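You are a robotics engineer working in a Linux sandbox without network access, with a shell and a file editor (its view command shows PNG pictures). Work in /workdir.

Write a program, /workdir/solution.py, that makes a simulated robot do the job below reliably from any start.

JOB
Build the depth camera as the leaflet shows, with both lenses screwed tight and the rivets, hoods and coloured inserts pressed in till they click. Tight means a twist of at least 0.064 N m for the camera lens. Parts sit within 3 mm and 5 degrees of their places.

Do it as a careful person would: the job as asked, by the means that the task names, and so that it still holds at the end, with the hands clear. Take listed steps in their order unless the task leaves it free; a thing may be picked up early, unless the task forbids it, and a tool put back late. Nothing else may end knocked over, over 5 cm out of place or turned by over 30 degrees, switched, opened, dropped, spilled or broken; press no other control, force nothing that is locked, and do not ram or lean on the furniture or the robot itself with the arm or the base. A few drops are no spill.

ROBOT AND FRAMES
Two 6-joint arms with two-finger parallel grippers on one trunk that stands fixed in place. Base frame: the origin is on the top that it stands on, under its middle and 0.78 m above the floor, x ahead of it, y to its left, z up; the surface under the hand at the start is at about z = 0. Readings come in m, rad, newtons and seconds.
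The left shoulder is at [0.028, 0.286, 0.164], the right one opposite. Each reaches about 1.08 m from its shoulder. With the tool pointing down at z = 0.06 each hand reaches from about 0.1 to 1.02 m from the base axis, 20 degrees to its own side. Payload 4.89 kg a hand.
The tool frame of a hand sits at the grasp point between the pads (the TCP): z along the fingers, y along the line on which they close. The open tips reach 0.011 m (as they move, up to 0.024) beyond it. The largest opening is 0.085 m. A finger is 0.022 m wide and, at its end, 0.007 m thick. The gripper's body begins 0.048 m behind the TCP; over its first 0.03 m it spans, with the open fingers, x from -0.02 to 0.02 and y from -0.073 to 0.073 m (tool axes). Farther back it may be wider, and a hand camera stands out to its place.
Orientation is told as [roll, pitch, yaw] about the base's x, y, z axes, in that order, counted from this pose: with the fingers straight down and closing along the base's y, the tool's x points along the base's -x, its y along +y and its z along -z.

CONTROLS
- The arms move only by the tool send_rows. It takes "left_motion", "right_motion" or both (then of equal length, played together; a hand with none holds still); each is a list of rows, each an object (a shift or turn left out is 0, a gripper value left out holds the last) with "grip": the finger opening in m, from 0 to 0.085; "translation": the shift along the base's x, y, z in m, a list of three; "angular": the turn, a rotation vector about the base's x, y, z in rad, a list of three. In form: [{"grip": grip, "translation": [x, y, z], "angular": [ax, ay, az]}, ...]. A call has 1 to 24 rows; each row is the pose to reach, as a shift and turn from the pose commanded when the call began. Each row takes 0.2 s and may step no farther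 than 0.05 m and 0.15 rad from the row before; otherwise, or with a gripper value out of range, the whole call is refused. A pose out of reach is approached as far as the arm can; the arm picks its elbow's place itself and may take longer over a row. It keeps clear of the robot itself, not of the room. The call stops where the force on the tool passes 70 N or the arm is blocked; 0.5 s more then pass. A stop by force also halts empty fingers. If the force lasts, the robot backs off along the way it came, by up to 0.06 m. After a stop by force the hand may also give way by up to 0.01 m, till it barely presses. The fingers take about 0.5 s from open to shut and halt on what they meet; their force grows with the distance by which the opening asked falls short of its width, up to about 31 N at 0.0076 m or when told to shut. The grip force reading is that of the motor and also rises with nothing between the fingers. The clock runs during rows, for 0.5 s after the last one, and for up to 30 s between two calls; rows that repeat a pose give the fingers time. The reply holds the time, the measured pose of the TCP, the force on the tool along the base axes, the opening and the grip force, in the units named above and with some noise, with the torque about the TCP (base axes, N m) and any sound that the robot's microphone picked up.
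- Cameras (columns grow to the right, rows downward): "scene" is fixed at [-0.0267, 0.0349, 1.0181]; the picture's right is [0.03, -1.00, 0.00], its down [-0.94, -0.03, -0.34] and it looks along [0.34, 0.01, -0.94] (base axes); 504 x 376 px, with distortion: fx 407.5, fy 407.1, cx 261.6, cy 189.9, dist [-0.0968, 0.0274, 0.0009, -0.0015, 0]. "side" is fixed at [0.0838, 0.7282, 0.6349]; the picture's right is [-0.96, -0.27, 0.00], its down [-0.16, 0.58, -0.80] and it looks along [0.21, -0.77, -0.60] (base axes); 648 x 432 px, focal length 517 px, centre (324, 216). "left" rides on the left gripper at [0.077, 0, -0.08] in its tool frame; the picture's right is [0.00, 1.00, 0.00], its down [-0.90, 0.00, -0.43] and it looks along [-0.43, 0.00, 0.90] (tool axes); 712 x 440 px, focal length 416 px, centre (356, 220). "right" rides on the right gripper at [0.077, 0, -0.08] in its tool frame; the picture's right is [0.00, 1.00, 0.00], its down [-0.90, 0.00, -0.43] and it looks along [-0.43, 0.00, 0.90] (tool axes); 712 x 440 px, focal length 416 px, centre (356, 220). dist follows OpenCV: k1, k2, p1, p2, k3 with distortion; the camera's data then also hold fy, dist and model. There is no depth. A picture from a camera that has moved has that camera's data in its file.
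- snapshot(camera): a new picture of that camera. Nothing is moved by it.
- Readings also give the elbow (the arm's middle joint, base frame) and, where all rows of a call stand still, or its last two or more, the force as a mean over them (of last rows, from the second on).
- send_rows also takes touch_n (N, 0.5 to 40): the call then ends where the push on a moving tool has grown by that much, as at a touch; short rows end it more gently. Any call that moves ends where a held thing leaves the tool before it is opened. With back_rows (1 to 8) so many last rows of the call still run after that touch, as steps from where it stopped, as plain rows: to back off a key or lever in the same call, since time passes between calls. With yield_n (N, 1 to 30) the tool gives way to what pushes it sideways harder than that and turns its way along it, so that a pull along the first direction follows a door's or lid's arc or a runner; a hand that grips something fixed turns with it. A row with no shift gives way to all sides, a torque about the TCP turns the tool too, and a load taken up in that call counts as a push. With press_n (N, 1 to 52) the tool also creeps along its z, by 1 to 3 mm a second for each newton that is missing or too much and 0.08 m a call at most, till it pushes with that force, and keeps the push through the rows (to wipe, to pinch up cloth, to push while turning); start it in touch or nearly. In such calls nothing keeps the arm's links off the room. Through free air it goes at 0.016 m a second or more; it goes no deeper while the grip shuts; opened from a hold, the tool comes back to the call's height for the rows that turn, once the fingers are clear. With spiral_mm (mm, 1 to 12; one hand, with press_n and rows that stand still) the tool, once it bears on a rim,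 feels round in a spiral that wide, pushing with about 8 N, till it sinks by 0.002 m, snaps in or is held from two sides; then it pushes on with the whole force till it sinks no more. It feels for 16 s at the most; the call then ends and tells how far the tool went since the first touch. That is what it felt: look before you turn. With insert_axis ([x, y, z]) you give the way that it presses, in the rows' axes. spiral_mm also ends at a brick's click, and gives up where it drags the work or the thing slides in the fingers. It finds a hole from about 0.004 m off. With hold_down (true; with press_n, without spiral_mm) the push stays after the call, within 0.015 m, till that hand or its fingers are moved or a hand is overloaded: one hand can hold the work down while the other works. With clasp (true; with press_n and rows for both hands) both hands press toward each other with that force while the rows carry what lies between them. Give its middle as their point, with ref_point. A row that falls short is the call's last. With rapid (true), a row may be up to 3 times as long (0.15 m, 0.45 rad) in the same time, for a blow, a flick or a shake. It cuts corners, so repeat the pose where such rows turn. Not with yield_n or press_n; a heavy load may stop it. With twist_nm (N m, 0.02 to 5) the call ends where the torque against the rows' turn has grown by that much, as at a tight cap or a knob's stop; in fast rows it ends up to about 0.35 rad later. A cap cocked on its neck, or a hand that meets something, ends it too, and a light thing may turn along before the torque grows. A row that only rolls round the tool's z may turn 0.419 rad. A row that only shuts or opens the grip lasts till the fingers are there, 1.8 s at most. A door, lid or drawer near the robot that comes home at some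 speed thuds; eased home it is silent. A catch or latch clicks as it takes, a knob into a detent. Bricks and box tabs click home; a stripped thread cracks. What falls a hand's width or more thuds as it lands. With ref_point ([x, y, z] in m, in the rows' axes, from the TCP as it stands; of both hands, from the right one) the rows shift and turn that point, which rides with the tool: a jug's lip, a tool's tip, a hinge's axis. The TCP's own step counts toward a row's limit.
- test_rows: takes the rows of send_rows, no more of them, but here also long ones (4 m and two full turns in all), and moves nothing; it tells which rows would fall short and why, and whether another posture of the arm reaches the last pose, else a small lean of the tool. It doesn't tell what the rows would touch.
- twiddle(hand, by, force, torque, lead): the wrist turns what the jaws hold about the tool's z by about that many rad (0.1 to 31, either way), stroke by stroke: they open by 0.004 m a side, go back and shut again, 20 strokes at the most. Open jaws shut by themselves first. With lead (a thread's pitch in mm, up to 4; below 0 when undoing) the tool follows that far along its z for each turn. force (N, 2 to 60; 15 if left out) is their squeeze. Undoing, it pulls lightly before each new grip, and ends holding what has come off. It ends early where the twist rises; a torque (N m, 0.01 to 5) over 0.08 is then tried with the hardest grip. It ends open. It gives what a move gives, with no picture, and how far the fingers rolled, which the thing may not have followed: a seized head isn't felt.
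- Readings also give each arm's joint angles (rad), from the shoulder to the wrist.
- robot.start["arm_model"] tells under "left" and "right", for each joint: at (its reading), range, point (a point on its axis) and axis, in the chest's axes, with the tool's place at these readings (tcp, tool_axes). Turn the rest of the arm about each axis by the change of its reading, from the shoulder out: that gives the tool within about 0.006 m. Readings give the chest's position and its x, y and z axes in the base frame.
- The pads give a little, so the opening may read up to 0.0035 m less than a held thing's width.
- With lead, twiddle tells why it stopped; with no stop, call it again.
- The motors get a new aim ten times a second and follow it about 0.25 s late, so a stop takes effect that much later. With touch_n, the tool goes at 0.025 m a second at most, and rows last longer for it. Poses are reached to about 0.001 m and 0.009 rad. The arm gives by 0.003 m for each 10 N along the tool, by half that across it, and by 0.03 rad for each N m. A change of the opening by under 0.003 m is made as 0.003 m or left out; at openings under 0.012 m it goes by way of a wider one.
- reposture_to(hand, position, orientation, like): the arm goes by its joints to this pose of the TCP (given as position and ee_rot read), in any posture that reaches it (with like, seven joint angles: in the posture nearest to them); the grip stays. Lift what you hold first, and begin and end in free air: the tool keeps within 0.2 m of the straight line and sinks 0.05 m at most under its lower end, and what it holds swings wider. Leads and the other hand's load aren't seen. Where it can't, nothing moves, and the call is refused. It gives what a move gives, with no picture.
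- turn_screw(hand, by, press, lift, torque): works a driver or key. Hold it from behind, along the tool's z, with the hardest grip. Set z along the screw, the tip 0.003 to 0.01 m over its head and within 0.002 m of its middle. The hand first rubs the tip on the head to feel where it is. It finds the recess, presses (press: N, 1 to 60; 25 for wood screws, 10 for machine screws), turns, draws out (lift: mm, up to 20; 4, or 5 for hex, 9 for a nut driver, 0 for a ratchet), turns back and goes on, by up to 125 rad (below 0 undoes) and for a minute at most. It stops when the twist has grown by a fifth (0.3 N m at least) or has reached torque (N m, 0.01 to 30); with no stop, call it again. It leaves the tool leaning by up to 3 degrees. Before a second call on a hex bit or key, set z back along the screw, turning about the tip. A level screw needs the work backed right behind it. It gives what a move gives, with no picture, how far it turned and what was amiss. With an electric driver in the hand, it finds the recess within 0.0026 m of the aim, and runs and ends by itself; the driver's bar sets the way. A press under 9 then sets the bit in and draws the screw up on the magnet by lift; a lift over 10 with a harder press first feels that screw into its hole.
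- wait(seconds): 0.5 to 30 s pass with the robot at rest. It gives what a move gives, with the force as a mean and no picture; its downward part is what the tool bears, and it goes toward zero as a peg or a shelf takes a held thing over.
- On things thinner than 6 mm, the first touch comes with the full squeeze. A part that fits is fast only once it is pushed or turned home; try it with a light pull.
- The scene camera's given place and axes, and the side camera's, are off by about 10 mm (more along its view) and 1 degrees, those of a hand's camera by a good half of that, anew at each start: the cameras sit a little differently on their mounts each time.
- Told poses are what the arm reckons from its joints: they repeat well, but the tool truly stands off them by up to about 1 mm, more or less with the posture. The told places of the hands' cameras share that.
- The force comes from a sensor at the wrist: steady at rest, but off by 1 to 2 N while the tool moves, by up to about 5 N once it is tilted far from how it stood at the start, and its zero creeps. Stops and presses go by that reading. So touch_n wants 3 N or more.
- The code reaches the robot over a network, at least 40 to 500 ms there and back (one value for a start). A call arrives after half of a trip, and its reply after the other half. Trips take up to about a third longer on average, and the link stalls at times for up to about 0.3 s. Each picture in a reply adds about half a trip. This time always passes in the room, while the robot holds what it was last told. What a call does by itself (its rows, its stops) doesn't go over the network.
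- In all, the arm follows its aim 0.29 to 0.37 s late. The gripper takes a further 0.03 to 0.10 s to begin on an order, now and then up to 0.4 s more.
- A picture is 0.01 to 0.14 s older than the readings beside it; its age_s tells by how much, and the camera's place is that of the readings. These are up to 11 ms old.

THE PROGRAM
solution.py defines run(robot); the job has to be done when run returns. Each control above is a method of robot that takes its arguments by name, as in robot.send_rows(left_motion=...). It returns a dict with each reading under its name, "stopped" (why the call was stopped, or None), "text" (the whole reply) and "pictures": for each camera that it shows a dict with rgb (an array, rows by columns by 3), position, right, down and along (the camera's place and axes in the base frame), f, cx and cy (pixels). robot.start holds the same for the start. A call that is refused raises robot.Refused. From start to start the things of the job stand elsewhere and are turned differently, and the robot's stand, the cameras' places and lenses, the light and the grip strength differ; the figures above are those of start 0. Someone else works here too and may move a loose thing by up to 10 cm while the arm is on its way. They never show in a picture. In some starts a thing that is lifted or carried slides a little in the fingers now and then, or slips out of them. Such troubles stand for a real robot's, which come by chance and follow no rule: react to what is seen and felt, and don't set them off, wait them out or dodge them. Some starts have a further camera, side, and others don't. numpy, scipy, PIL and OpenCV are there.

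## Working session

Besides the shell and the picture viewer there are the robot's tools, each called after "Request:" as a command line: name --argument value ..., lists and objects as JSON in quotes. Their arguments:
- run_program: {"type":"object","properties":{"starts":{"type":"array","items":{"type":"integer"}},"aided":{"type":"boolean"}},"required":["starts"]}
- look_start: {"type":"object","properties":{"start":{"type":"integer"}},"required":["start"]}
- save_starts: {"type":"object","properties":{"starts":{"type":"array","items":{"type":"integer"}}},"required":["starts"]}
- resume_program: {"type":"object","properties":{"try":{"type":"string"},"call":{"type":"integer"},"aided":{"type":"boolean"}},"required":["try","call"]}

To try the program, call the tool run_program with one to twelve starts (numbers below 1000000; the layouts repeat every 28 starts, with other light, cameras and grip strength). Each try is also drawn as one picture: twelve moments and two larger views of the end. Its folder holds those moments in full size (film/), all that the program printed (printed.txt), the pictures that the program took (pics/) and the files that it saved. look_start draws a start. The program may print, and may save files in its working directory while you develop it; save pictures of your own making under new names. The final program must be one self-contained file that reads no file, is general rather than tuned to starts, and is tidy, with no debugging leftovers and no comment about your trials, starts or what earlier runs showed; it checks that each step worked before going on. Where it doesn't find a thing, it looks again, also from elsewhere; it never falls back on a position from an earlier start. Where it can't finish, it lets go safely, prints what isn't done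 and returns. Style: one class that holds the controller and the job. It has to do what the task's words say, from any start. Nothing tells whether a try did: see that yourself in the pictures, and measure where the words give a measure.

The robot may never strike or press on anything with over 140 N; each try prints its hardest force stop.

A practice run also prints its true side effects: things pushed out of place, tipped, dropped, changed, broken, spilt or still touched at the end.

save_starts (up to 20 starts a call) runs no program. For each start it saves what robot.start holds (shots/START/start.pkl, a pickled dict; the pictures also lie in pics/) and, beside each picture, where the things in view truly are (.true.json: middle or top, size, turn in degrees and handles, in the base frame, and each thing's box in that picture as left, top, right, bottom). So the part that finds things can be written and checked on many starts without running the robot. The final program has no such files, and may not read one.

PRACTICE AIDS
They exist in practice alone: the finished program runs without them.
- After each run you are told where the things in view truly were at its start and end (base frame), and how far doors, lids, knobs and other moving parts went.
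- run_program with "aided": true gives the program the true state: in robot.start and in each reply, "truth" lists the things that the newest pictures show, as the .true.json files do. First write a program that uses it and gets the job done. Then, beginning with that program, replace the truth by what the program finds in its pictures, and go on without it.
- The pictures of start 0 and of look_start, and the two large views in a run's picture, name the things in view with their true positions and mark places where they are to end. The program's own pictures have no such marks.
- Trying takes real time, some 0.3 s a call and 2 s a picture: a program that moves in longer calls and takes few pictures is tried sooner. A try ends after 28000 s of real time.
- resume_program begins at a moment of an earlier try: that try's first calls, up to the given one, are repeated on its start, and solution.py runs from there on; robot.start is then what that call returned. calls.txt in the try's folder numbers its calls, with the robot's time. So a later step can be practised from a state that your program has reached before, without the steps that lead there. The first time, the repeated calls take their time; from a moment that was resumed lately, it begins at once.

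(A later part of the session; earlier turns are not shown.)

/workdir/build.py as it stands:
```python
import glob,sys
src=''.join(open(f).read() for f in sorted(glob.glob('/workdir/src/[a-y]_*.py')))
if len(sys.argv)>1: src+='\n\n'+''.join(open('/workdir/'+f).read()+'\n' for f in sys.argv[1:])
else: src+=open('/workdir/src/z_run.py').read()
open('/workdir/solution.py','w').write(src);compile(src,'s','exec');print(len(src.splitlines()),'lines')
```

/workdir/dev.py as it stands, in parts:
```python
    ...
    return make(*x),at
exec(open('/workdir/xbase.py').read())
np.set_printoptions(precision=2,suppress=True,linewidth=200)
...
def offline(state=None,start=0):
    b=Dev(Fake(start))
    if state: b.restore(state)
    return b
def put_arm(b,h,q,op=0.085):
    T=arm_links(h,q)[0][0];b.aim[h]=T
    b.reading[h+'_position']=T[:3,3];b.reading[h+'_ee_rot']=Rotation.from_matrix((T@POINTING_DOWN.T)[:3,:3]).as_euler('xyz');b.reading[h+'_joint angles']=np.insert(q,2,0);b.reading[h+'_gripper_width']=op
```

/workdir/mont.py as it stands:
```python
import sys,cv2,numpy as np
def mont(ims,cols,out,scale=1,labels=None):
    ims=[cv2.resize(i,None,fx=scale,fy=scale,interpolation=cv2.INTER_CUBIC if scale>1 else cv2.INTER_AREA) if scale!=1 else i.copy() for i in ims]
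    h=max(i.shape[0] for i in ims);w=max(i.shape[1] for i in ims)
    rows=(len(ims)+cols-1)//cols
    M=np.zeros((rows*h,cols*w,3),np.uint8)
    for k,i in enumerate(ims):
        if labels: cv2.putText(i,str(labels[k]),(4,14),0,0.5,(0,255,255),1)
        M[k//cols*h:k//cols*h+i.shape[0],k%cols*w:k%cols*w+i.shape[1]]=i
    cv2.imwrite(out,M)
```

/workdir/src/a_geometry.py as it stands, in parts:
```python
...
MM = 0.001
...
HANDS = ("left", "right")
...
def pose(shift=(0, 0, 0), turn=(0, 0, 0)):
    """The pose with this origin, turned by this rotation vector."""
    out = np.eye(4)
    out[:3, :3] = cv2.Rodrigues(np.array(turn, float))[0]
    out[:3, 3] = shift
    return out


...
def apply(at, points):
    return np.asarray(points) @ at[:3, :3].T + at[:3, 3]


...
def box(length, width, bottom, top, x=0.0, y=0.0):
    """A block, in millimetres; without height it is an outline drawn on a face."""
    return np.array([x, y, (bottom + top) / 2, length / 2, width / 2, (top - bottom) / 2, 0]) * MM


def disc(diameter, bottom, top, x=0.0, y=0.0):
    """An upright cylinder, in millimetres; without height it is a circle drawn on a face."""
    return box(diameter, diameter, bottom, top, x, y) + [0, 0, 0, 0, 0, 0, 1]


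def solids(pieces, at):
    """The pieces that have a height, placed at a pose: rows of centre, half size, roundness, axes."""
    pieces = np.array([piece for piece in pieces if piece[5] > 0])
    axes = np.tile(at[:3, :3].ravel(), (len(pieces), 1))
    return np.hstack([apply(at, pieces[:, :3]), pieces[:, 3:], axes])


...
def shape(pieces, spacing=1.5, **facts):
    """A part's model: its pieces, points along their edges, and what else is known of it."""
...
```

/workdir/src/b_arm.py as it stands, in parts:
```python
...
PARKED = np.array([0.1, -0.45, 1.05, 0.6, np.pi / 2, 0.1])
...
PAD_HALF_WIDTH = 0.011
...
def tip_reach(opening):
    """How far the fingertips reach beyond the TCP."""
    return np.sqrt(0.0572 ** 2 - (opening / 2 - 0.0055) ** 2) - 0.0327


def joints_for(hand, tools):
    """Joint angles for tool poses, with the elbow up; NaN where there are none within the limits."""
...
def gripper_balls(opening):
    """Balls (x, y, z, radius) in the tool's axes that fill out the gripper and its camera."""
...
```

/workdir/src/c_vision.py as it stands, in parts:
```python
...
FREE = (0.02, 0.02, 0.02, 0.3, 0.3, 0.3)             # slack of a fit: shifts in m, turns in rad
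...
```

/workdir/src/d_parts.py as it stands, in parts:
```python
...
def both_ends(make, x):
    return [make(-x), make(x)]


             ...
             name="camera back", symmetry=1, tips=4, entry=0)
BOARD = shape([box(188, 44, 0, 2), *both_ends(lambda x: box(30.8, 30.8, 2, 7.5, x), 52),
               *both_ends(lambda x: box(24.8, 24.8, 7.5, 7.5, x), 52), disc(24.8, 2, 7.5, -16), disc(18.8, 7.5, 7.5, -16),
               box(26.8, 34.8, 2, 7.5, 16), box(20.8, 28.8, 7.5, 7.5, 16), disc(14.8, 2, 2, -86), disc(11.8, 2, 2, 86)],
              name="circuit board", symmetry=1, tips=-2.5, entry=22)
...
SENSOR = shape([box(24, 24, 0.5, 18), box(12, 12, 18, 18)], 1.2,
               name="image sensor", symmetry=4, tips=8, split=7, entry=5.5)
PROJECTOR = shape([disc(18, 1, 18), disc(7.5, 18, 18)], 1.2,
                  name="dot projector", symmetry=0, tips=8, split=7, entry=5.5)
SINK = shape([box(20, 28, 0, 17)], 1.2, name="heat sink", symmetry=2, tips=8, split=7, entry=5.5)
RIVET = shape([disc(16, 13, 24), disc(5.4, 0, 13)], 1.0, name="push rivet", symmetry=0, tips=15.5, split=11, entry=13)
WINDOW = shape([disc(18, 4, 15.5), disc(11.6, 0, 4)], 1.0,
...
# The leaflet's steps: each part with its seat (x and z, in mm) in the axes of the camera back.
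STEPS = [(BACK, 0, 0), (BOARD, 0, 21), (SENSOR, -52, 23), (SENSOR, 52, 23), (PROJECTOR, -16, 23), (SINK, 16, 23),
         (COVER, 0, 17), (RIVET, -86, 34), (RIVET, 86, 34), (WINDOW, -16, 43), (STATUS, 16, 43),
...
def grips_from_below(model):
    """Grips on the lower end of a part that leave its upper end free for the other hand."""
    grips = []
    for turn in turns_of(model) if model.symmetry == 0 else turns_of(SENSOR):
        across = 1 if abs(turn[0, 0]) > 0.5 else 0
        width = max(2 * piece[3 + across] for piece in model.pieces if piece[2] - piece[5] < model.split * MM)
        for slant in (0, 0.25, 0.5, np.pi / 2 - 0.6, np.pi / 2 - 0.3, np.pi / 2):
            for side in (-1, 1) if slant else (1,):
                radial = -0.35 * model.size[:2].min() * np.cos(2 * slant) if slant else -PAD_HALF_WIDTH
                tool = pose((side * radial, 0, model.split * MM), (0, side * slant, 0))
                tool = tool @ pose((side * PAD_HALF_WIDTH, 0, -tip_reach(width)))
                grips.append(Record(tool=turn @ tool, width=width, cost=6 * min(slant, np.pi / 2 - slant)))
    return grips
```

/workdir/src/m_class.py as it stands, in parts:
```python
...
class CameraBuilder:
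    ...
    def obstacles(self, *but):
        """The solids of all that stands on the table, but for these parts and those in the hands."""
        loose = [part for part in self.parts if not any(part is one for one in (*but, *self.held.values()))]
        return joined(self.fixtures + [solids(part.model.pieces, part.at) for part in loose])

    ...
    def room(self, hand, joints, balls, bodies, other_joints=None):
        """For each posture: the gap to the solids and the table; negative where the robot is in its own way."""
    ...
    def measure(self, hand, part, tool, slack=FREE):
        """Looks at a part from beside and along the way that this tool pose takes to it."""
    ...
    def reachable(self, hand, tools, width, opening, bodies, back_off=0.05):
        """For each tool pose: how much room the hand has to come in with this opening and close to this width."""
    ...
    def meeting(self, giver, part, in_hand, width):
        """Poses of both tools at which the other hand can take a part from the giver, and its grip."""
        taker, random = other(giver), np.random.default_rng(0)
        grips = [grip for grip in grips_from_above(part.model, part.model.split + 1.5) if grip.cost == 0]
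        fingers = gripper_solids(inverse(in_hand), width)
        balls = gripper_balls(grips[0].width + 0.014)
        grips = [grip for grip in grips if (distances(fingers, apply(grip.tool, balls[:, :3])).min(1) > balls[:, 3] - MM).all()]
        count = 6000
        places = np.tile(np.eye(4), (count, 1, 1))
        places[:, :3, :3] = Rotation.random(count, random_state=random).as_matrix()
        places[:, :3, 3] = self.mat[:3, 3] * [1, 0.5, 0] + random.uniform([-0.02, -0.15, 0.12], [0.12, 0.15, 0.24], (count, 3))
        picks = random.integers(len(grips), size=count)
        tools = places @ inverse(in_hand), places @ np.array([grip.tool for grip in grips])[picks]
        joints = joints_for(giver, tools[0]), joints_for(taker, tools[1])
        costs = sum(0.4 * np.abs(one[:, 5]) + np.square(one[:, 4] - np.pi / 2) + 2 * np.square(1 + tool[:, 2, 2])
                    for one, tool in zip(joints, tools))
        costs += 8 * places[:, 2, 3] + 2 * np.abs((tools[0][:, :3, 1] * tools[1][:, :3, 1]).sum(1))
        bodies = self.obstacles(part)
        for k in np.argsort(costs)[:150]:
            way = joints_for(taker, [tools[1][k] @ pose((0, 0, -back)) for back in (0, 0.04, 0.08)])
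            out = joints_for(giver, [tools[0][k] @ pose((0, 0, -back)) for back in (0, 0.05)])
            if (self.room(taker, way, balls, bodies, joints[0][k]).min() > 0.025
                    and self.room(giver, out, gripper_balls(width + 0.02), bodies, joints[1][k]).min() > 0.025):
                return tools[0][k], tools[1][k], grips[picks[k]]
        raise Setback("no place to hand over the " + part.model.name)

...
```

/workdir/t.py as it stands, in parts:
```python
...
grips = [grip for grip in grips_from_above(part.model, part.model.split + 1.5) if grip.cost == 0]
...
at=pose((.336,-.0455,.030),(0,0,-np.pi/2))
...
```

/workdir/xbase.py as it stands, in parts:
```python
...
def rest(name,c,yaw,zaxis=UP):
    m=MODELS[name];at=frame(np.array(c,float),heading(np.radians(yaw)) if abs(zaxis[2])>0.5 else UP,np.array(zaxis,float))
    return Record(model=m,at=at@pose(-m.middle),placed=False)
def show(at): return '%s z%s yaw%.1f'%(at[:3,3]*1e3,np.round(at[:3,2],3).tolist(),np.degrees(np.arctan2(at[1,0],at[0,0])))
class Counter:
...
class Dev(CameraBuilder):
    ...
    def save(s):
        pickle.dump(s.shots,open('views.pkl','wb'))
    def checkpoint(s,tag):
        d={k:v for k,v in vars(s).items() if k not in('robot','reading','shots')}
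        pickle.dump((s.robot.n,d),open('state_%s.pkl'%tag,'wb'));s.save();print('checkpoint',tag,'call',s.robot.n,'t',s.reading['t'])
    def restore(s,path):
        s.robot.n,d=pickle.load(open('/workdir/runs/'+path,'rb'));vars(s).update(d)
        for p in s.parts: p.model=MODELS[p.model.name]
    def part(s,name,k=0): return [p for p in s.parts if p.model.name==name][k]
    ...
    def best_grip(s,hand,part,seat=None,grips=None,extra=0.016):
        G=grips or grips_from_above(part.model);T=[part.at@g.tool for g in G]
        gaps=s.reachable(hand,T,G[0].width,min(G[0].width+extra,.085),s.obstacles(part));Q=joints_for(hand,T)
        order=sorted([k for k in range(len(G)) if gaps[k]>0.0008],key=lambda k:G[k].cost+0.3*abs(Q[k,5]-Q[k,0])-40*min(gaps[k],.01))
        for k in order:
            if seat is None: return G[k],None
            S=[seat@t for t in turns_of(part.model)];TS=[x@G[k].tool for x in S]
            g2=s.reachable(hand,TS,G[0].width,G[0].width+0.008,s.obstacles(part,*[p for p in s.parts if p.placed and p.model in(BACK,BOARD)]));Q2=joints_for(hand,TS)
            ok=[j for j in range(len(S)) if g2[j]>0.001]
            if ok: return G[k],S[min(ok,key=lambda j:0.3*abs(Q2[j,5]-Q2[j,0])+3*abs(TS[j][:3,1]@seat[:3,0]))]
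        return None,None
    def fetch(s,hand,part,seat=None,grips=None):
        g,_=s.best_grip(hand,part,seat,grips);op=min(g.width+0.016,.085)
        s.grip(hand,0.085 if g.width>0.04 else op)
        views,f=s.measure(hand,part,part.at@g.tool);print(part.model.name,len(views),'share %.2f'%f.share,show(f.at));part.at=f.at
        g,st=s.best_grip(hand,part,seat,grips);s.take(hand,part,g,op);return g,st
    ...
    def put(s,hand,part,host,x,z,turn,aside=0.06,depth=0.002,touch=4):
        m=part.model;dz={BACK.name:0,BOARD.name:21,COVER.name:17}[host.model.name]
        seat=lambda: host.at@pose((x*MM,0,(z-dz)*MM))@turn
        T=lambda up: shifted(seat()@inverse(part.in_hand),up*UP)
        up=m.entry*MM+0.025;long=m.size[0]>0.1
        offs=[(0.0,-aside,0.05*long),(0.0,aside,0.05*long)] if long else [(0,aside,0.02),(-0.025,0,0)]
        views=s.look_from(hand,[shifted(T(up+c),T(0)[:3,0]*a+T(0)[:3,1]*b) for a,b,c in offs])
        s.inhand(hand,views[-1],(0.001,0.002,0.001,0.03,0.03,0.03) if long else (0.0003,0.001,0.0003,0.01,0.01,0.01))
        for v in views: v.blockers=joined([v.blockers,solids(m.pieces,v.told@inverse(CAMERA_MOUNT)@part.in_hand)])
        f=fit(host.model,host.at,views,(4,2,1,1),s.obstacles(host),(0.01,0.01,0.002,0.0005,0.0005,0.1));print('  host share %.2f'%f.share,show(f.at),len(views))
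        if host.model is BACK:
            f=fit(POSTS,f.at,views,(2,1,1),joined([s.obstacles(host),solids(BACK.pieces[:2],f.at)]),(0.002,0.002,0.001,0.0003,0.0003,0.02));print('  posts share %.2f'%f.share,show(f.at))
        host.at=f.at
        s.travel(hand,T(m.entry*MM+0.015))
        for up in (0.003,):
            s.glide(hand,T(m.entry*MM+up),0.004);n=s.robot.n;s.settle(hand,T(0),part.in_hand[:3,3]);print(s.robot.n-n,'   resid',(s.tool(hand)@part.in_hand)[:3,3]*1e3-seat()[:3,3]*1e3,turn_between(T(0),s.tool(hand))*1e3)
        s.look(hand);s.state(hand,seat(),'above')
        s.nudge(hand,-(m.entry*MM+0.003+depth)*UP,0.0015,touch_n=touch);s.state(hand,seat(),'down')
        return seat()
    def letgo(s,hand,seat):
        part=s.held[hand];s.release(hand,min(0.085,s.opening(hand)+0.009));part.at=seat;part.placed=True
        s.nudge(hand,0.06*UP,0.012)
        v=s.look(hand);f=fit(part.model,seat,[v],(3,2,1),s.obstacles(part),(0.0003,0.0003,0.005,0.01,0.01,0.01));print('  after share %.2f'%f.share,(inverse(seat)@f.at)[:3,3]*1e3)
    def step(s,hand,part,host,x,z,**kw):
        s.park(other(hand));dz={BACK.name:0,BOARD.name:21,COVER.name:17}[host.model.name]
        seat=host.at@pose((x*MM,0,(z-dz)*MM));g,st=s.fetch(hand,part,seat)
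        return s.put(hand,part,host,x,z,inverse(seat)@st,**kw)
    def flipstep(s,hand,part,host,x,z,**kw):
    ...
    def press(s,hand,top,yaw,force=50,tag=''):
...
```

View /workdir/view/a.png

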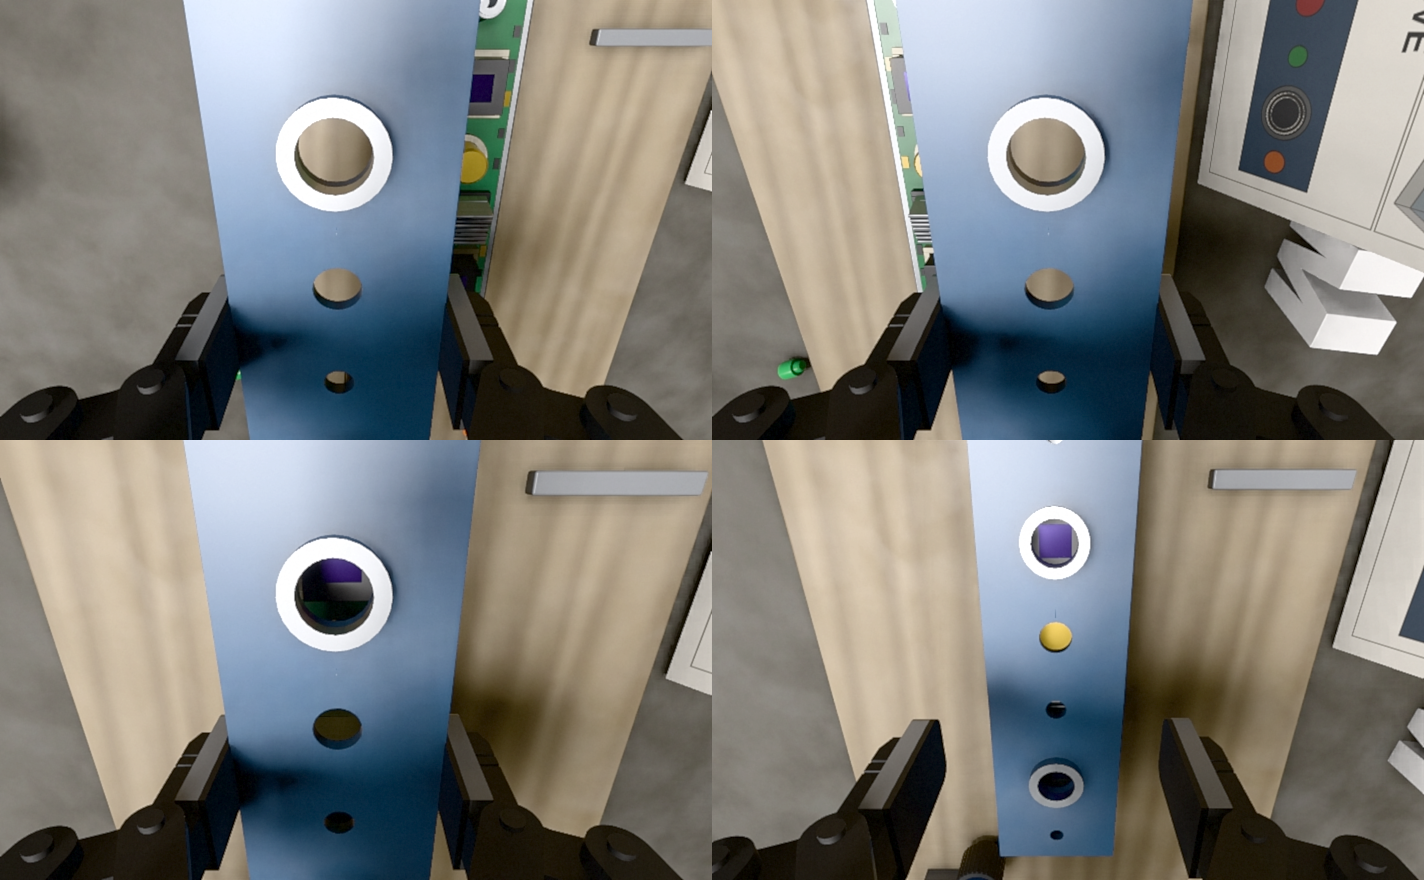

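```bash
cd /workdir && python - <<'E'
p='/workdir/src/d_parts.py';s=open(p).read()
s=s.replace('''        for slant in (0, 0.25, 0.5, np.pi / 2 - 0.6, np.pi / 2 - 0.3, np.pi / 2):
            for side in (-1, 1) if slant else (1,):
                radial = -0.35 * model.size[:2].min() * np.cos(2 * slant) if slant else -PAD_HALF_WIDTH
                tool = pose((side * radial, 0, model.split * MM), (0, side * slant, 0))
                tool = tool @ pose((side * PAD_HALF_WIDTH, 0, -tip_reach(width)))
                grips.append(Record(tool=turn @ tool, width=width, cost=6 * min(slant, np.pi / 2 - slant)))
''','''        for slant, side in itertools.product((0.55, 0.8, 1.05, 1.3, np.pi / 2), (-1, 1)):
            radial = -0.35 * model.size[:2].min() * np.cos(2 * slant)
            tool = pose((side * radial, 0, model.split * MM), (0, side * slant, 0))
            tool = tool @ pose((side * PAD_HALF_WIDTH, 0, -tip_reach(width)))
            grips.append(Record(tool=turn @ tool, width=width, cost=0.0))
''')
s=s.replace('SINK = shape([box(20, 28, 0, 17)], 1.2,','SINK = shape([box(20, 28, 0, 17), *(box(1.6, 28, 17, 17, 3.067 * k) for k in range(-3, 4))], 1.6,\n            ')
s=s.replace("disc(16, 13, 24), disc(5.4, 0, 13)","disc(16, 13, 24.5), disc(5.4, 0, 13)")
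open(p,'w').write(s)
p='/workdir/src/m_class.py';s=open(p).read()
s=s.replace("[0.12, 0.15, 0.24]","[0.15, 0.15, 0.3]").replace("count = 6000","count = 20000")
open(p,'w').write(s)
p='/workdir/xbase.py';s=open(p).read()
s=s.replace("G[k].cost+0.3*abs(Q[k,5]-Q[k,0])","G[k].cost+2*np.arccos(-T[k][2,2])+0.3*abs(Q[k,5]-Q[k,0])")
s=s.replace("s.measure(hand,part,part.at@g.tool)","s.measure(hand,part,part.at@g.tool,getattr(part,'slack',(0.02,0.02,0.02,0.0005,0.0005,0.3) if abs(part.at[2,2])>0.5 else (0.02,0.02,0.02,0.3,0.0005,0.0005)))")
s=s.replace("offs=[(0.0,-aside,0.05*long),(0.0,aside,0.05*long)] if long else [(0,aside,0.02),(-0.025,0,0)]","offs=[(0.0,-.11,0.03),(0.0,.11,0.03)] if long else [(0,aside,0.02),(-0.025,0,0.012)]")
s=s.replace("return Record(model=m,at=at@pose(-m.middle),placed=False)","return Record(model=m,at=at@pose(-m.middle),placed=False)")
s+='''    def truth(s,name):
        for t in s.robot.snapshot(camera='scene').get('truth',[]):
            if t['name']==name: print('   truth',t['centre'],t['tilt'],t['foot_top_z'])
'''
open(p,'w').write(s)
E
cat > x5.py <<'E'
def run(robot):
    b=Dev(Counter(robot));b.restore('008_start0/state_back.pkl')
    try:
        back=b.part('camera back');board=b.part('circuit board');cover=b.part('camera cover')
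        b.fixtures[3]=solids([box(300,600,0,110,740,-320)],pose())
        cover.at=pose([0.476,-0.187,0.023],(0,0,np.radians(88)))@pose(turn=(np.radians(11),0,0))@pose((0,0,-0.017));cover.slack=FREE
        b.part('image sensor',1).slack=FREE
        b.part('dot projector').at=rest('dot projector',[0.192,0.173,0.009],0,[-1,0,0]).at
        seat=b.step('right',board,back,0,21);b.letgo('right',seat)
        seat=b.step('left',b.part('image sensor',0),board,-52,23);b.letgo('left',seat)
        seat=b.step('left',b.part('image sensor',1),board,52,23);b.letgo('left',seat)
        seat=b.step('left',b.part('heat sink'),board,16,23);b.letgo('left',seat);b.truth('heat sink')
        h,seat=b.flipstep('right',b.part('dot projector'),board,-16,23);b.letgo(h,seat)
        b.checkpoint('proj')
        seat=b.step('right',cover,back,0,17);b.letgo('right',seat);b.truth('camera cover')
        b.checkpoint('cover')
        h,seat=b.flipstep('right',b.part('push rivet',0),cover,-86,34);b.letgo(h,seat)
        b.press(h,apply(seat,[0,0,0.025]),np.pi/2,tag='rivet')
        b.checkpoint('rivet')
    finally: b.save()
E
python build.py xbase.py x5.py
```

```text
975 lines
```

Request:
resume_program --try "008_start0" --call 63 --aided true

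```text
start 0: the program crashed; ended at 256 s after 103 calls; force stops 0; side effects: none; picture: runs/014_start0/film.png
truly, at the start (base frame, m): camera back middle [0.244, 0.001, 0.026], turned -20.0 degrees; circuit board middle [0.432, 0.102, 0.018], turned -90.0 degrees; image sensor middle [0.439, 0.32, 0.013], turned 7.0 degrees; image sensor middle [0.344, 0.134, 0.015], turned -56.0 degrees; dot projector middle [0.192, 0.173, 0.009], turned -90.0 degrees; heat sink middle [0.232, 0.227, 0.015], turned 136.0 degrees; camera cover middle [0.476, -0.187, 0.023], turned 88.0 degrees; push rivet middle [0.423, -0.229, 0.019], turned -28.0 degrees; camera lens middle [0.287, -0.183, 0.021], turned -105.0 degrees; lens hood middle [0.22, 0.316, 0.021], turned -153.0 degrees; push rivet middle [0.373, -0.236, 0.019], turned -25.0 degrees; camera lens middle [0.464, -0.345, 0.021], turned 53.0 degrees; lens hood middle [0.216, -0.31, 0.023], turned -29.0 degrees; projector window middle [0.326, 0.233, 0.014], turned 38.0 degrees; status lens middle [0.199, -0.183, 0.006], turned 121.0 degrees; letter r middle [0.641, -0.304, 0.072], turned -101.0 degrees
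truly, at the end (base frame, m): camera back middle [0.336, -0.029, 0.027], turned -90.0 degrees; circuit board middle [0.335, -0.03, 0.031], turned -90.0 degrees; image sensor middle [0.335, -0.082, 0.039], turned 90.0 degrees; image sensor middle [0.335, 0.022, 0.039], turned 180.0 degrees; dot projector middle [0.192, 0.173, 0.009], turned -90.0 degrees; heat sink middle [0.334, -0.046, 0.039], turned -90.0 degrees; camera cover middle [0.476, -0.187, 0.023], turned 88.0 degrees; push rivet middle [0.423, -0.229, 0.019], turned -28.0 degrees; camera lens middle [0.287, -0.183, 0.021], turned -105.0 degrees; lens hood middle [0.22, 0.316, 0.021], turned -154.0 degrees; push rivet middle [0.373, -0.236, 0.019], turned -25.0 degrees; camera lens middle [0.464, -0.345, 0.021], turned 53.0 degrees; lens hood middle [0.216, -0.31, 0.023], turned -29.0 degrees; projector window middle [0.326, 0.233, 0.014], turned 38.0 degrees; status lens middle [0.199, -0.183, 0.006], turned 121.0 degrees
d [ 0.66  0.72 23.44]
  host share 0.86 [335.37 -29.28  28.25] z[-0.001, -0.0, 1.0] yaw-90.2 2
0    resid [ 0.01 -0.04  8.67] [-1.59 -3.5  -3.61]
   above [-0.02  0.04  8.67] F [ 0.7 -0.3  0.4] M [5. 9. 0.]  
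   down [-0.02  0.44  0.57] F [0.1 0.2 1.1] M [-2.  1.  0.] stopped in row 9 (left hand): the force on the tool changed by as much 
  after share 0.74 [ 0.51  0.02 -0.3 ]
image sensor 3 share 0.68 [439.06 317.04   4.96] z[-0.057, 0.411, 0.91] yaw6.5
took image sensor None 0.0241 [0.9, 0.5, 1.9] [ 0.04 -0.36 -0.18] z[-0.001, 0.0, 1.0] yaw-0.0
  in hand share 0.55 shift [-0.13 -0.85 -0.06] turn [  1.54 -12.78   0.1 ] mid [-0.14 -0.5  23.  ]
  host share 0.81 [335.24 -29.35  28.25] z[-0.001, -0.0, 1.0] yaw-90.3 2
1    resid [-0.05  0.    8.92] [ 2.08  1.79 -0.18]
   above [0.01 0.04 8.92] F [ 0.3 -0.2 -0.1] M [4. 3. 0.]  
   down [0.   0.05 1.12] F [-0.1  0.2  1.3] M [-4. -3.  0.] stopped in row 9 (left hand): the force on the tool changed by as much 
  after share 0.59 [-0.05  0.16  1.22]
heat sink 3 share 0.84 [232.48 227.56   6.12] z[-0.0, 0.0, 1.0] yaw135.8
took heat sink None 0.0281 [-0.4, -0.2, 0.8] [-0.26 -0.53 -0.01] z[0.0, 0.004, 1.0] yaw0.1
  in hand share 0.74 shift [-0.59 -1.26 -0.51] turn [-3.81  8.97  4.52] mid [-0.33 -0.82 22.87]
  host share 0.81 [335.06 -29.36  28.13] z[-0.0, -0.001, 1.0] yaw-90.3 2
3    resid [-0.12 -0.31  8.92] [-0.53  2.35 -3.05]
   above [ 0.3  -0.11  8.92] F [-0.1 -0.1 -0.1] M [ 3. -3.  0.]  
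   down [0.4  0.18 0.52] F [ 0.5 -0.5  1.1] M [5. 4. 0.] stopped in row 9 (left hand): the force on the tool changed by as much 
  after share 0.85 [ 0.05 -0.2   0.02]
   truth [0.334, -0.046, 0.039] 0 [0.03, 0.047]
Traceback (most recent call last):
  File "solution.py", line 967, in run
    h,seat=b.flipstep('right',b.part('dot projector'),board,-16,23);b.letgo(h,seat)
           ~~~~~~~~~~^^^^^^^^^^^^^^^^^^^^^^^^^^^^^^^^^^^^^^^^^^^^^^
  File "solution.py", line 934, in flipstep
    s.fetch(hand,part,None,grips_from_below(part.model))
    ~~~~~~~^^^^^^^^^^^^^^^^^^^^^^^^^^^^^^^^^^^^^^^^^^^^^
  File "solution.py", line 892, in fetch
    g,_=s.best_grip(hand,part,seat,grips);op=min(g.width+0.016,.085)
                                                 ^^^^^^^
AttributeError: 'NoneType' object has no attribute 'width'
```

```bash
cd /workdir && cat runs/014_start0/printed.txt | cut -c1-420 | grep -v -e above -e 'host share' | head -48
```

```text
circuit board 3 share 0.82 [432.08 101.4   14.09] z[0.008, 0.001, 1.0] yaw-89.8
took circuit board None 0.0439 [-0.1, -0.2, 3.7] [ 0.18  0.44 -1.05] z[0.01, 0.004, 1.0] yaw0.1
  in hand share 0.75 shift [ 0.09  0.29 -0.05] turn [-7.73  1.72 -0.85] mid [-0.25 -0.21 16.82]
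  posts share 0.50 [335.9  -29.35   6.58] z[-0.001, -0.0, 1.0] yaw-89.9
1    resid [ 0.02 -0.04 25.06] [5.9  1.38 3.41]
   down [-0.03 -0.07 19.46] F [ 0.2 -0.2 -0.4] M [ 2.  2. -1.] stopped in row 7 (right hand): the force on the tool changed by as muc 
  after share 0.82 [ 0.58 -1.    0.25]
image sensor 3 share 0.81 [344.22 134.48   6.83] z[-0.0, -0.0, 1.0] yaw-56.5
took image sensor None 0.0241 [-0.2, 0.0, 1.2] [ 0.14 -0.36 -0.44] z[-0.001, 0.002, 1.0] yaw0.1
  in hand share 0.56 shift [0.77 0.4  0.12] turn [  2.86 -21.18  -2.31] mid [ 0.66  0.72 23.44]
0    resid [ 0.01 -0.04  8.67] [-1.59 -3.5  -3.61]
   down [-0.02  0.44  0.57] F [0.1 0.2 1.1] M [-2.  1.  0.] stopped in row 9 (left hand): the force on the tool changed by as much 
  after share 0.74 [ 0.51  0.02 -0.3 ]
image sensor 3 share 0.68 [439.06 317.04   4.96] z[-0.057, 0.411, 0.91] yaw6.5
took image sensor None 0.0241 [0.9, 0.5, 1.9] [ 0.04 -0.36 -0.18] z[-0.001, 0.0, 1.0] yaw-0.0
  in hand share 0.55 shift [-0.13 -0.85 -0.06] turn [  1.54 -12.78   0.1 ] mid [-0.14 -0.5  23.  ]
1    resid [-0.05  0.    8.92] [ 2.08  1.79 -0.18]
   down [0.   0.05 1.12] F [-0.1  0.2  1.3] M [-4. -3.  0.] stopped in row 9 (left hand): the force on the tool changed by as much 
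  after share 0.59 [-0.05  0.16  1.22]
heat sink 3 share 0.84 [232.48 227.56   6.12] z[-0.0, 0.0, 1.0] yaw135.8
took heat sink None 0.0281 [-0.4, -0.2, 0.8] [-0.26 -0.53 -0.01] z[0.0, 0.004, 1.0] yaw0.1
  in hand share 0.74 shift [-0.59 -1.26 -0.51] turn [-3.81  8.97  4.52] mid [-0.33 -0.82 22.87]
3    resid [-0.12 -0.31  8.92] [-0.53  2.35 -3.05]
   down [0.4  0.18 0.52] F [ 0.5 -0.5  1.1] M [5. 4. 0.] stopped in row 9 (left hand): the force on the tool changed by as much 
  after share 0.85 [ 0.05 -0.2   0.02]
   truth [0.334, -0.046, 0.039] 0 [0.03, 0.047]
Traceback (most recent call last):
  File "solution.py", line 967, in run
    h,seat=b.flipstep('right',b.part('dot projector'),board,-16,23);b.letgo(h,seat)
           ~~~~~~~~~~^^^^^^^^^^^^^^^^^^^^^^^^^^^^^^^^^^^^^^^^^^^^^^
  File "solution.py", line 934, in flipstep
    s.fetch(hand,part,None,grips_from_below(part.model))
    ~~~~~~~^^^^^^^^^^^^^^^^^^^^^^^^^^^^^^^^^^^^^^^^^^^^^
  File "solution.py", line 892, in fetch
    g,_=s.best_grip(hand,part,seat,grips);op=min(g.width+0.016,.085)
                                                 ^^^^^^^
AttributeError: 'NoneType' object has no attribute 'width'
```

```bash
cd /workdir && cat > t.py <<'E'
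from dev import *
b=offline('009_start0/state_sink.pkl')
for h in HANDS: put_arm(b,h,PARKED)
part=b.part('dot projector');part.at=rest('dot projector',[0.192,0.173,0.009],0,[-1,0,0]).at
G=grips_from_below(PROJECTOR);T=np.array([part.at@g.tool for g in G])
k=np.flatnonzero((T[:,2,2]<-0.6)&(np.abs(T[:,2,1])<0.05))
for h in HANDS:
    Q=joints_for(h,T[k]);print(h);print(np.c_[T[k,:3,2],T[k,:3,0],Q,b.room(h,Q,gripper_balls(0.018),b.obstacles(part),PARKED)*1e3,b.reachable(h,T[k],.018,.034,b.obstacles(part))*1e3])
E
python t.py
```

```text
left
[[-0.7   0.   -0.72 -0.72  0.    0.7   0.31  0.21  2.32  1.78  1.35  0.23 -6.61 -6.61]
 [-0.5   0.   -0.87 -0.87  0.    0.5   0.36  0.04  2.44  1.99  1.39  0.31 -6.58 -6.58]
 [-0.27  0.   -0.96 -0.96  0.    0.27  0.43 -0.1   2.56  2.22  1.46  0.42 -4.14 -4.14]
 [-0.    0.   -1.   -1.    0.    0.    0.55 -0.2   2.69  2.49  1.57  0.55 -2.7  -2.7 ]
 [-0.7   0.   -0.72  0.72  0.   -0.7   0.31  0.21  2.32  1.78  1.35 -2.91 -6.61 -6.61]
 [-0.5   0.   -0.87  0.87  0.   -0.5   0.36  0.04  2.44  1.99  1.39 -2.83 -6.58 -6.58]
 [-0.27  0.   -0.96  0.96  0.   -0.27  0.43 -0.1   2.56  2.22  1.46 -2.72 -4.14 -4.14]
 [-0.    0.   -1.    1.    0.   -0.    0.55 -0.2   2.69  2.49  1.57 -2.59 -2.7  -2.7 ]]
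right
[[-0.7   0.   -0.72 -0.72  0.    0.7   0.87  0.7   1.55  1.68  1.01  0.7  -6.61 -6.61]
 [-0.5   0.   -0.87 -0.87  0.    0.5   0.93  0.61  1.65  1.93  1.16  0.86 -6.58 -6.58]
 [-0.27  0.   -0.96 -0.96  0.    0.27  1.01  0.55  1.73  2.13  1.34  0.99 -4.14 -4.14]
 [-0.    0.   -1.   -1.    0.    0.    1.11  0.51  1.81  2.32  1.57  1.11 -2.7  -2.7 ]
 [-0.7   0.   -0.72  0.72  0.   -0.7   0.87  0.7   1.55  1.68  1.01 -2.44 -6.61 -6.61]
 [-0.5   0.   -0.87  0.87  0.   -0.5   0.93  0.61  1.65  1.93  1.16 -2.28 -6.58 -6.58]
 [-0.27  0.   -0.96  0.96  0.   -0.27  1.01  0.55  1.73  2.13  1.34 -2.15 -4.14 -4.14]
 [-0.    0.   -1.    1.    0.   -0.    1.11  0.51  1.81  2.32  1.57 -2.03 -2.7  -2.7 ]]
```

```bash
cd /workdir && python - <<'E'
p='/workdir/src/d_parts.py';s=open(p).read()
s=s.replace('''        for slant, side in itertools.product((0.55, 0.8, 1.05, 1.3, np.pi / 2), (-1, 1)):
            radial = -0.35 * model.size[:2].min() * np.cos(2 * slant)
''','''        for slant, side, depth in itertools.product((0.55, 0.8, 1.05, 1.3, np.pi / 2), (-1, 1), (0.35, 0.12)):
            radial = -depth * model.size[:2].min() * np.cos(2 * slant)
''').replace("cost=0.0))","cost=8 * (0.35 - depth)))")
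s=s.replace("box(188, 44, 0, 2), *both_ends(lambda x: box(30.8, 30.8, 2, 7.5, x), 52)","box(188, 44, 0, 2.6), *both_ends(lambda x: box(30.8, 30.8, 2.6, 8, x), 52)")
s=s.replace("7.5, 7.5","8, 8").replace("2, 7.5","2.6, 8").replace("disc(14.8, 2, 2, -86), disc(11.8, 2, 2, 86)","disc(14.8, 2.6, 2.6, -86), disc(11.8, 2.6, 2.6, 86)")
s=s.replace("-52, 23)","-52, 24)").replace("52, 23)","52, 24)").replace("-16, 23)","-16, 24)").replace(" 16, 23)"," 16, 24)").replace("entry=5.5","entry=5")
open(p,'w').write(s)
E
grep -n "BOARD = " -A4 src/d_parts.py; grep -n "^STEPS" -A3 src/d_parts.py; tail -1 runs/014_start0/calls.txt
cat > x5.py <<'E'
def run(robot):
    b=Dev(Counter(robot));b.restore('009_start0/state_sink.pkl');b.robot.n=166
    try:
        b.aim={h:b.tool(h) for h in HANDS}
        back=b.part('camera back');board=b.part('circuit board');cover=b.part('camera cover')
        b.fixtures[3]=solids([box(300,600,0,110,740,-320)],pose())
        cover.at=pose([0.476,-0.187,0.023],(0,0,np.radians(88)))@pose(turn=(np.radians(11),0,0))@pose((0,0,-0.017));cover.slack=FREE
        b.part('dot projector').at=rest('dot projector',[0.192,0.173,0.009],0,[-1,0,0]).at
        h,seat=b.flipstep('right',b.part('dot projector'),board,-16,24);b.letgo(h,seat)
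        b.checkpoint('proj')
        seat=b.step('right',cover,back,0,17);b.letgo('right',seat);b.truth('camera cover')
        b.checkpoint('cover')
        h,seat=b.flipstep('right',b.part('push rivet',0),cover,-86,34);b.letgo(h,seat)
        b.press(h,apply(seat,[0,0,0.025]),np.pi/2,tag='rivet')
        b.checkpoint('rivet')
    finally: b.save()
E
python build.py xbase.py x5.py
```

```text
16:BOARD = shape([box(188, 44, 0, 2.6), *both_ends(lambda x: box(30.8, 30.8, 2.6, 8, x), 52),
17-               *both_ends(lambda x: box(24.8, 24.8, 8, 8, x), 52), disc(24.8, 2.6, 8, -16), disc(18.8, 8, 8, -16),
18-               box(26.8, 34.8, 2.6, 8, 16), box(20.8, 28.8, 8, 8, 16), disc(14.8, 2.6, 2.6, -86), disc(11.8, 2.6, 2.6, 86)],
19-              name="circuit board", symmetry=1, tips=-2.5, entry=22)
20-COVER = shape([box(200, 56, 0, 30), *both_ends(lambda x: disc(24, 30, 34, x), 52),
39:STEPS = [(BACK, 0, 0), (BOARD, 0, 21), (SENSOR, -52, 24), (SENSOR, 52, 24), (PROJECTOR, -16, 24), (SINK, 16, 24),
40-         (COVER, 0, 17), (RIVET, -86, 34), (RIVET, 86, 34), (WINDOW, -16, 43), (STATUS, 16, 43),
41-         (LENS, -52, 43), (LENS, 52, 43), (HOOD, -52, 47), (HOOD, 52, 47)]
42-MAT_HEIGHT = 0.006
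166 255.7 s send_rows
971 lines
```

Request:
resume_program --try "014_start0" --call 166 --aided true

```text
start 0: the program crashed; ended at 264 s after 5 calls; force stops 0; side effects: none; picture: runs/015_start0/film.png
truly, at the start (base frame, m): camera back middle [0.244, 0.001, 0.026], turned -20.0 degrees; circuit board middle [0.432, 0.102, 0.018], turned -90.0 degrees; image sensor middle [0.439, 0.32, 0.013], turned 7.0 degrees; image sensor middle [0.344, 0.134, 0.015], turned -56.0 degrees; dot projector middle [0.192, 0.173, 0.009], turned -90.0 degrees; heat sink middle [0.232, 0.227, 0.015], turned 136.0 degrees; camera cover middle [0.476, -0.187, 0.023], turned 88.0 degrees; push rivet middle [0.423, -0.229, 0.019], turned -28.0 degrees; camera lens middle [0.287, -0.183, 0.021], turned -105.0 degrees; lens hood middle [0.22, 0.316, 0.021], turned -153.0 degrees; push rivet middle [0.373, -0.236, 0.019], turned -25.0 degrees; camera lens middle [0.464, -0.345, 0.021], turned 53.0 degrees; lens hood middle [0.216, -0.31, 0.023], turned -29.0 degrees; projector window middle [0.326, 0.233, 0.014], turned 38.0 degrees; status lens middle [0.199, -0.183, 0.006], turned 121.0 degrees; letter r middle [0.641, -0.304, 0.072], turned -101.0 degrees
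truly, at the end (base frame, m): camera back middle [0.336, -0.029, 0.027], turned -90.0 degrees; circuit board middle [0.335, -0.03, 0.031], turned -90.0 degrees; image sensor middle [0.335, -0.082, 0.039], turned 90.0 degrees; image sensor middle [0.335, 0.022, 0.039], turned 180.0 degrees; dot projector middle [0.192, 0.173, 0.009], turned -90.0 degrees; heat sink middle [0.334, -0.046, 0.039], turned -90.0 degrees; camera cover middle [0.476, -0.187, 0.023], turned 88.0 degrees; push rivet middle [0.423, -0.229, 0.019], turned -28.0 degrees; camera lens middle [0.287, -0.183, 0.021], turned -105.0 degrees; lens hood middle [0.22, 0.316, 0.021], turned -154.0 degrees; push rivet middle [0.373, -0.236, 0.019], turned -25.0 degrees; camera lens middle [0.464, -0.345, 0.021], turned 53.0 degrees; lens hood middle [0.216, -0.31, 0.023], turned -29.0 degrees; projector window middle [0.326, 0.233, 0.014], turned 38.0 degrees; status lens middle [0.199, -0.183, 0.006], turned 121.0 degrees; camera kit board middle [0.342, -0.018, 0.01], turned -90.0 degrees
dot projector 2 share 0.75 [201.1  172.15   8.22] z[-1.0, -0.0, -0.0] yaw-180.0
Traceback (most recent call last):
  File "solution.py", line 963, in run
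    h,seat=b.flipstep('right',b.part('dot projector'),board,-16,24);b.letgo(h,seat)
           ~~~~~~~~~~^^^^^^^^^^^^^^^^^^^^^^^^^^^^^^^^^^^^^^^^^^^^^^
  File "solution.py", line 934, in flipstep
    s.fetch(hand,part,None,grips_from_below(part.model))
    ~~~~~~~^^^^^^^^^^^^^^^^^^^^^^^^^^^^^^^^^^^^^^^^^^^^^
  File "solution.py", line 895, in fetch
    g,st=s.best_grip(hand,part,seat,grips);s.take(hand,part,g,op);return g,st
                                           ~~~~~~^^^^^^^^^^^^^^^^
  File "solution.py", line 779, in take
    target = part.at @ grip.tool
                       ^^^^^^^^^
AttributeError: 'NoneType' object has no attribute 'tool'
```

```bash
cd /workdir && sed -i "/flipstep('right',b.part('dot projector')/d; /checkpoint('proj')/d" x5.py && python build.py xbase.py x5.py
```

```text
969 lines
```

Request:
resume_program --try "014_start0" --call 166 --aided true

```text
start 0: the program crashed; ended at 348 s after 53 calls; force stops 0; side effects: camera rivet is still touched; picture: runs/016_start0/film.png
truly, at the start (base frame, m): camera back middle [0.244, 0.001, 0.026], turned -20.0 degrees; circuit board middle [0.432, 0.102, 0.018], turned -90.0 degrees; image sensor middle [0.439, 0.32, 0.013], turned 7.0 degrees; image sensor middle [0.344, 0.134, 0.015], turned -56.0 degrees; dot projector middle [0.192, 0.173, 0.009], turned -90.0 degrees; heat sink middle [0.232, 0.227, 0.015], turned 136.0 degrees; camera cover middle [0.476, -0.187, 0.023], turned 88.0 degrees; push rivet middle [0.423, -0.229, 0.019], turned -28.0 degrees; camera lens middle [0.287, -0.183, 0.021], turned -105.0 degrees; lens hood middle [0.22, 0.316, 0.021], turned -153.0 degrees; push rivet middle [0.373, -0.236, 0.019], turned -25.0 degrees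; camera lens middle [0.464, -0.345, 0.021], turned 53.0 degrees; lens hood middle [0.216, -0.31, 0.023], turned -29.0 degrees; projector window middle [0.326, 0.233, 0.014], turned 38.0 degrees; status lens middle [0.199, -0.183, 0.006], turned 121.0 degrees; letter r middle [0.641, -0.304, 0.072], turned -101.0 degrees
truly, at the end (base frame, m): camera back middle [0.336, -0.029, 0.027], turned -90.0 degrees; circuit board middle [0.335, -0.03, 0.031], turned -90.0 degrees; image sensor middle [0.335, -0.082, 0.039], turned 90.0 degrees; image sensor middle [0.335, 0.022, 0.039], turned 180.0 degrees; dot projector middle [0.192, 0.173, 0.009], turned -90.0 degrees; heat sink middle [0.335, -0.046, 0.039], turned -90.0 degrees; camera cover middle [0.336, -0.029, 0.041], turned -90.0 degrees; push rivet middle [0.423, -0.229, 0.019], turned -28.0 degrees; camera lens middle [0.287, -0.183, 0.021], turned -105.0 degrees; lens hood middle [0.22, 0.316, 0.021], turned -154.0 degrees; push rivet middle [0.338, -0.136, 0.209], turned 23.0 degrees; camera lens middle [0.464, -0.345, 0.021], turned 53.0 degrees; lens hood middle [0.216, -0.31, 0.023], turned -29.0 degrees; projector window middle [0.326, 0.233, 0.014], turned 38.0 degrees; status lens middle [0.199, -0.183, 0.006], turned 121.0 degrees; camera kit board middle [0.342, -0.018, 0.01], turned -90.0 degrees
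camera cover 3 share 0.76 [ 472.93 -188.24    5.95] z[0.18, 0.005, 0.984] yaw88.3
took camera cover None 0.0561 [0.5, 0.0, 0.6] [ 0.31 -0.03 -0.6 ] z[-0.0, 0.004, 1.0] yaw0.1
  in hand share 0.76 shift [-1.11 -0.11  0.99] turn [-8.85 -0.65 -1.01] mid [-1.42 -0.15 16.48]
  host share 0.77 [335.56 -29.28   7.42] z[-0.0, 0.0, 1.0] yaw-90.0 2
  posts share 0.54 [335.68 -29.6    6.25] z[-0.0, 0.0, 1.0] yaw-89.8
0    resid [-0.05 -0.13 28.97] [-0.   -1.52  0.6 ]
   above [ 0.14 -0.04 28.97] F [ 0.  -0.4 -1. ] M [7. 1. 0.]  
   down [-0.4  -0.15 -0.34] F [ 0.2 -0.6 -0.2] M [11.  3.  2.] stopped in row 22 (right hand): the force on the tool changed by as mu 
  after share 0.89 [-0.06  0.15  0.25]
   truth [0.336, -0.029, 0.041] 0 [0.024, 0.058]
checkpoint cover call 191 t 297.9
push rivet 2 share 0.69 [ 372.47 -236.74   30.77] z[-0.0, -0.0, -1.0] yaw-0.0
took push rivet None 0.0053 [0.4, 0.3, 1.5] [-0.   -0.06 -0.18] z[0.002, -0.001, 1.0] yaw0.1
  offered 3 0.6442010434205402 [-0.52  2.31 -0.95] z[0.076, -0.134, 0.988] yaw0.3
None
  both 0.0155 [3.6, 2.0, -2.2] [3.3, -0.7, 0.9] [-0.14 -0.11 -0.44] z[0.001, -0.003, 1.0] yaw-0.0
  in hand share 0.42 shift [-0.08  0.33  0.07] turn [20.41 26.01 -0.17] mid [-0.04  0.46 25.16]
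Traceback (most recent call last):
  File "solution.py", line 965, in run
    h,seat=b.flipstep('right',b.part('push rivet',0),cover,-86,34);b.letgo(h,seat)
           ~~~~~~~~~~^^^^^^^^^^^^^^^^^^^^^^^^^^^^^^^^^^^^^^^^^^^^^
  File "solution.py", line 939, in flipstep
    st=S[min([j for j in range(len(S)) if g2[j]>0.001],key=lambda j:0.3*abs(Q2[j,5]-Q2[j,0])+3*abs(TS[j][:3,1]@seat[:3,0]))]
         ~~~^^^^^^^^^^^^^^^^^^^^^^^^^^^^^^^^^^^^^^^^^^^^^^^^^^^^^^^^^^^^^^^^^^^^^^^^^^^^^^^^^^^^^^^^^^^^^^^^^^^^^^^^^^^^^^^
ValueError: min() iterable argument is empty
```

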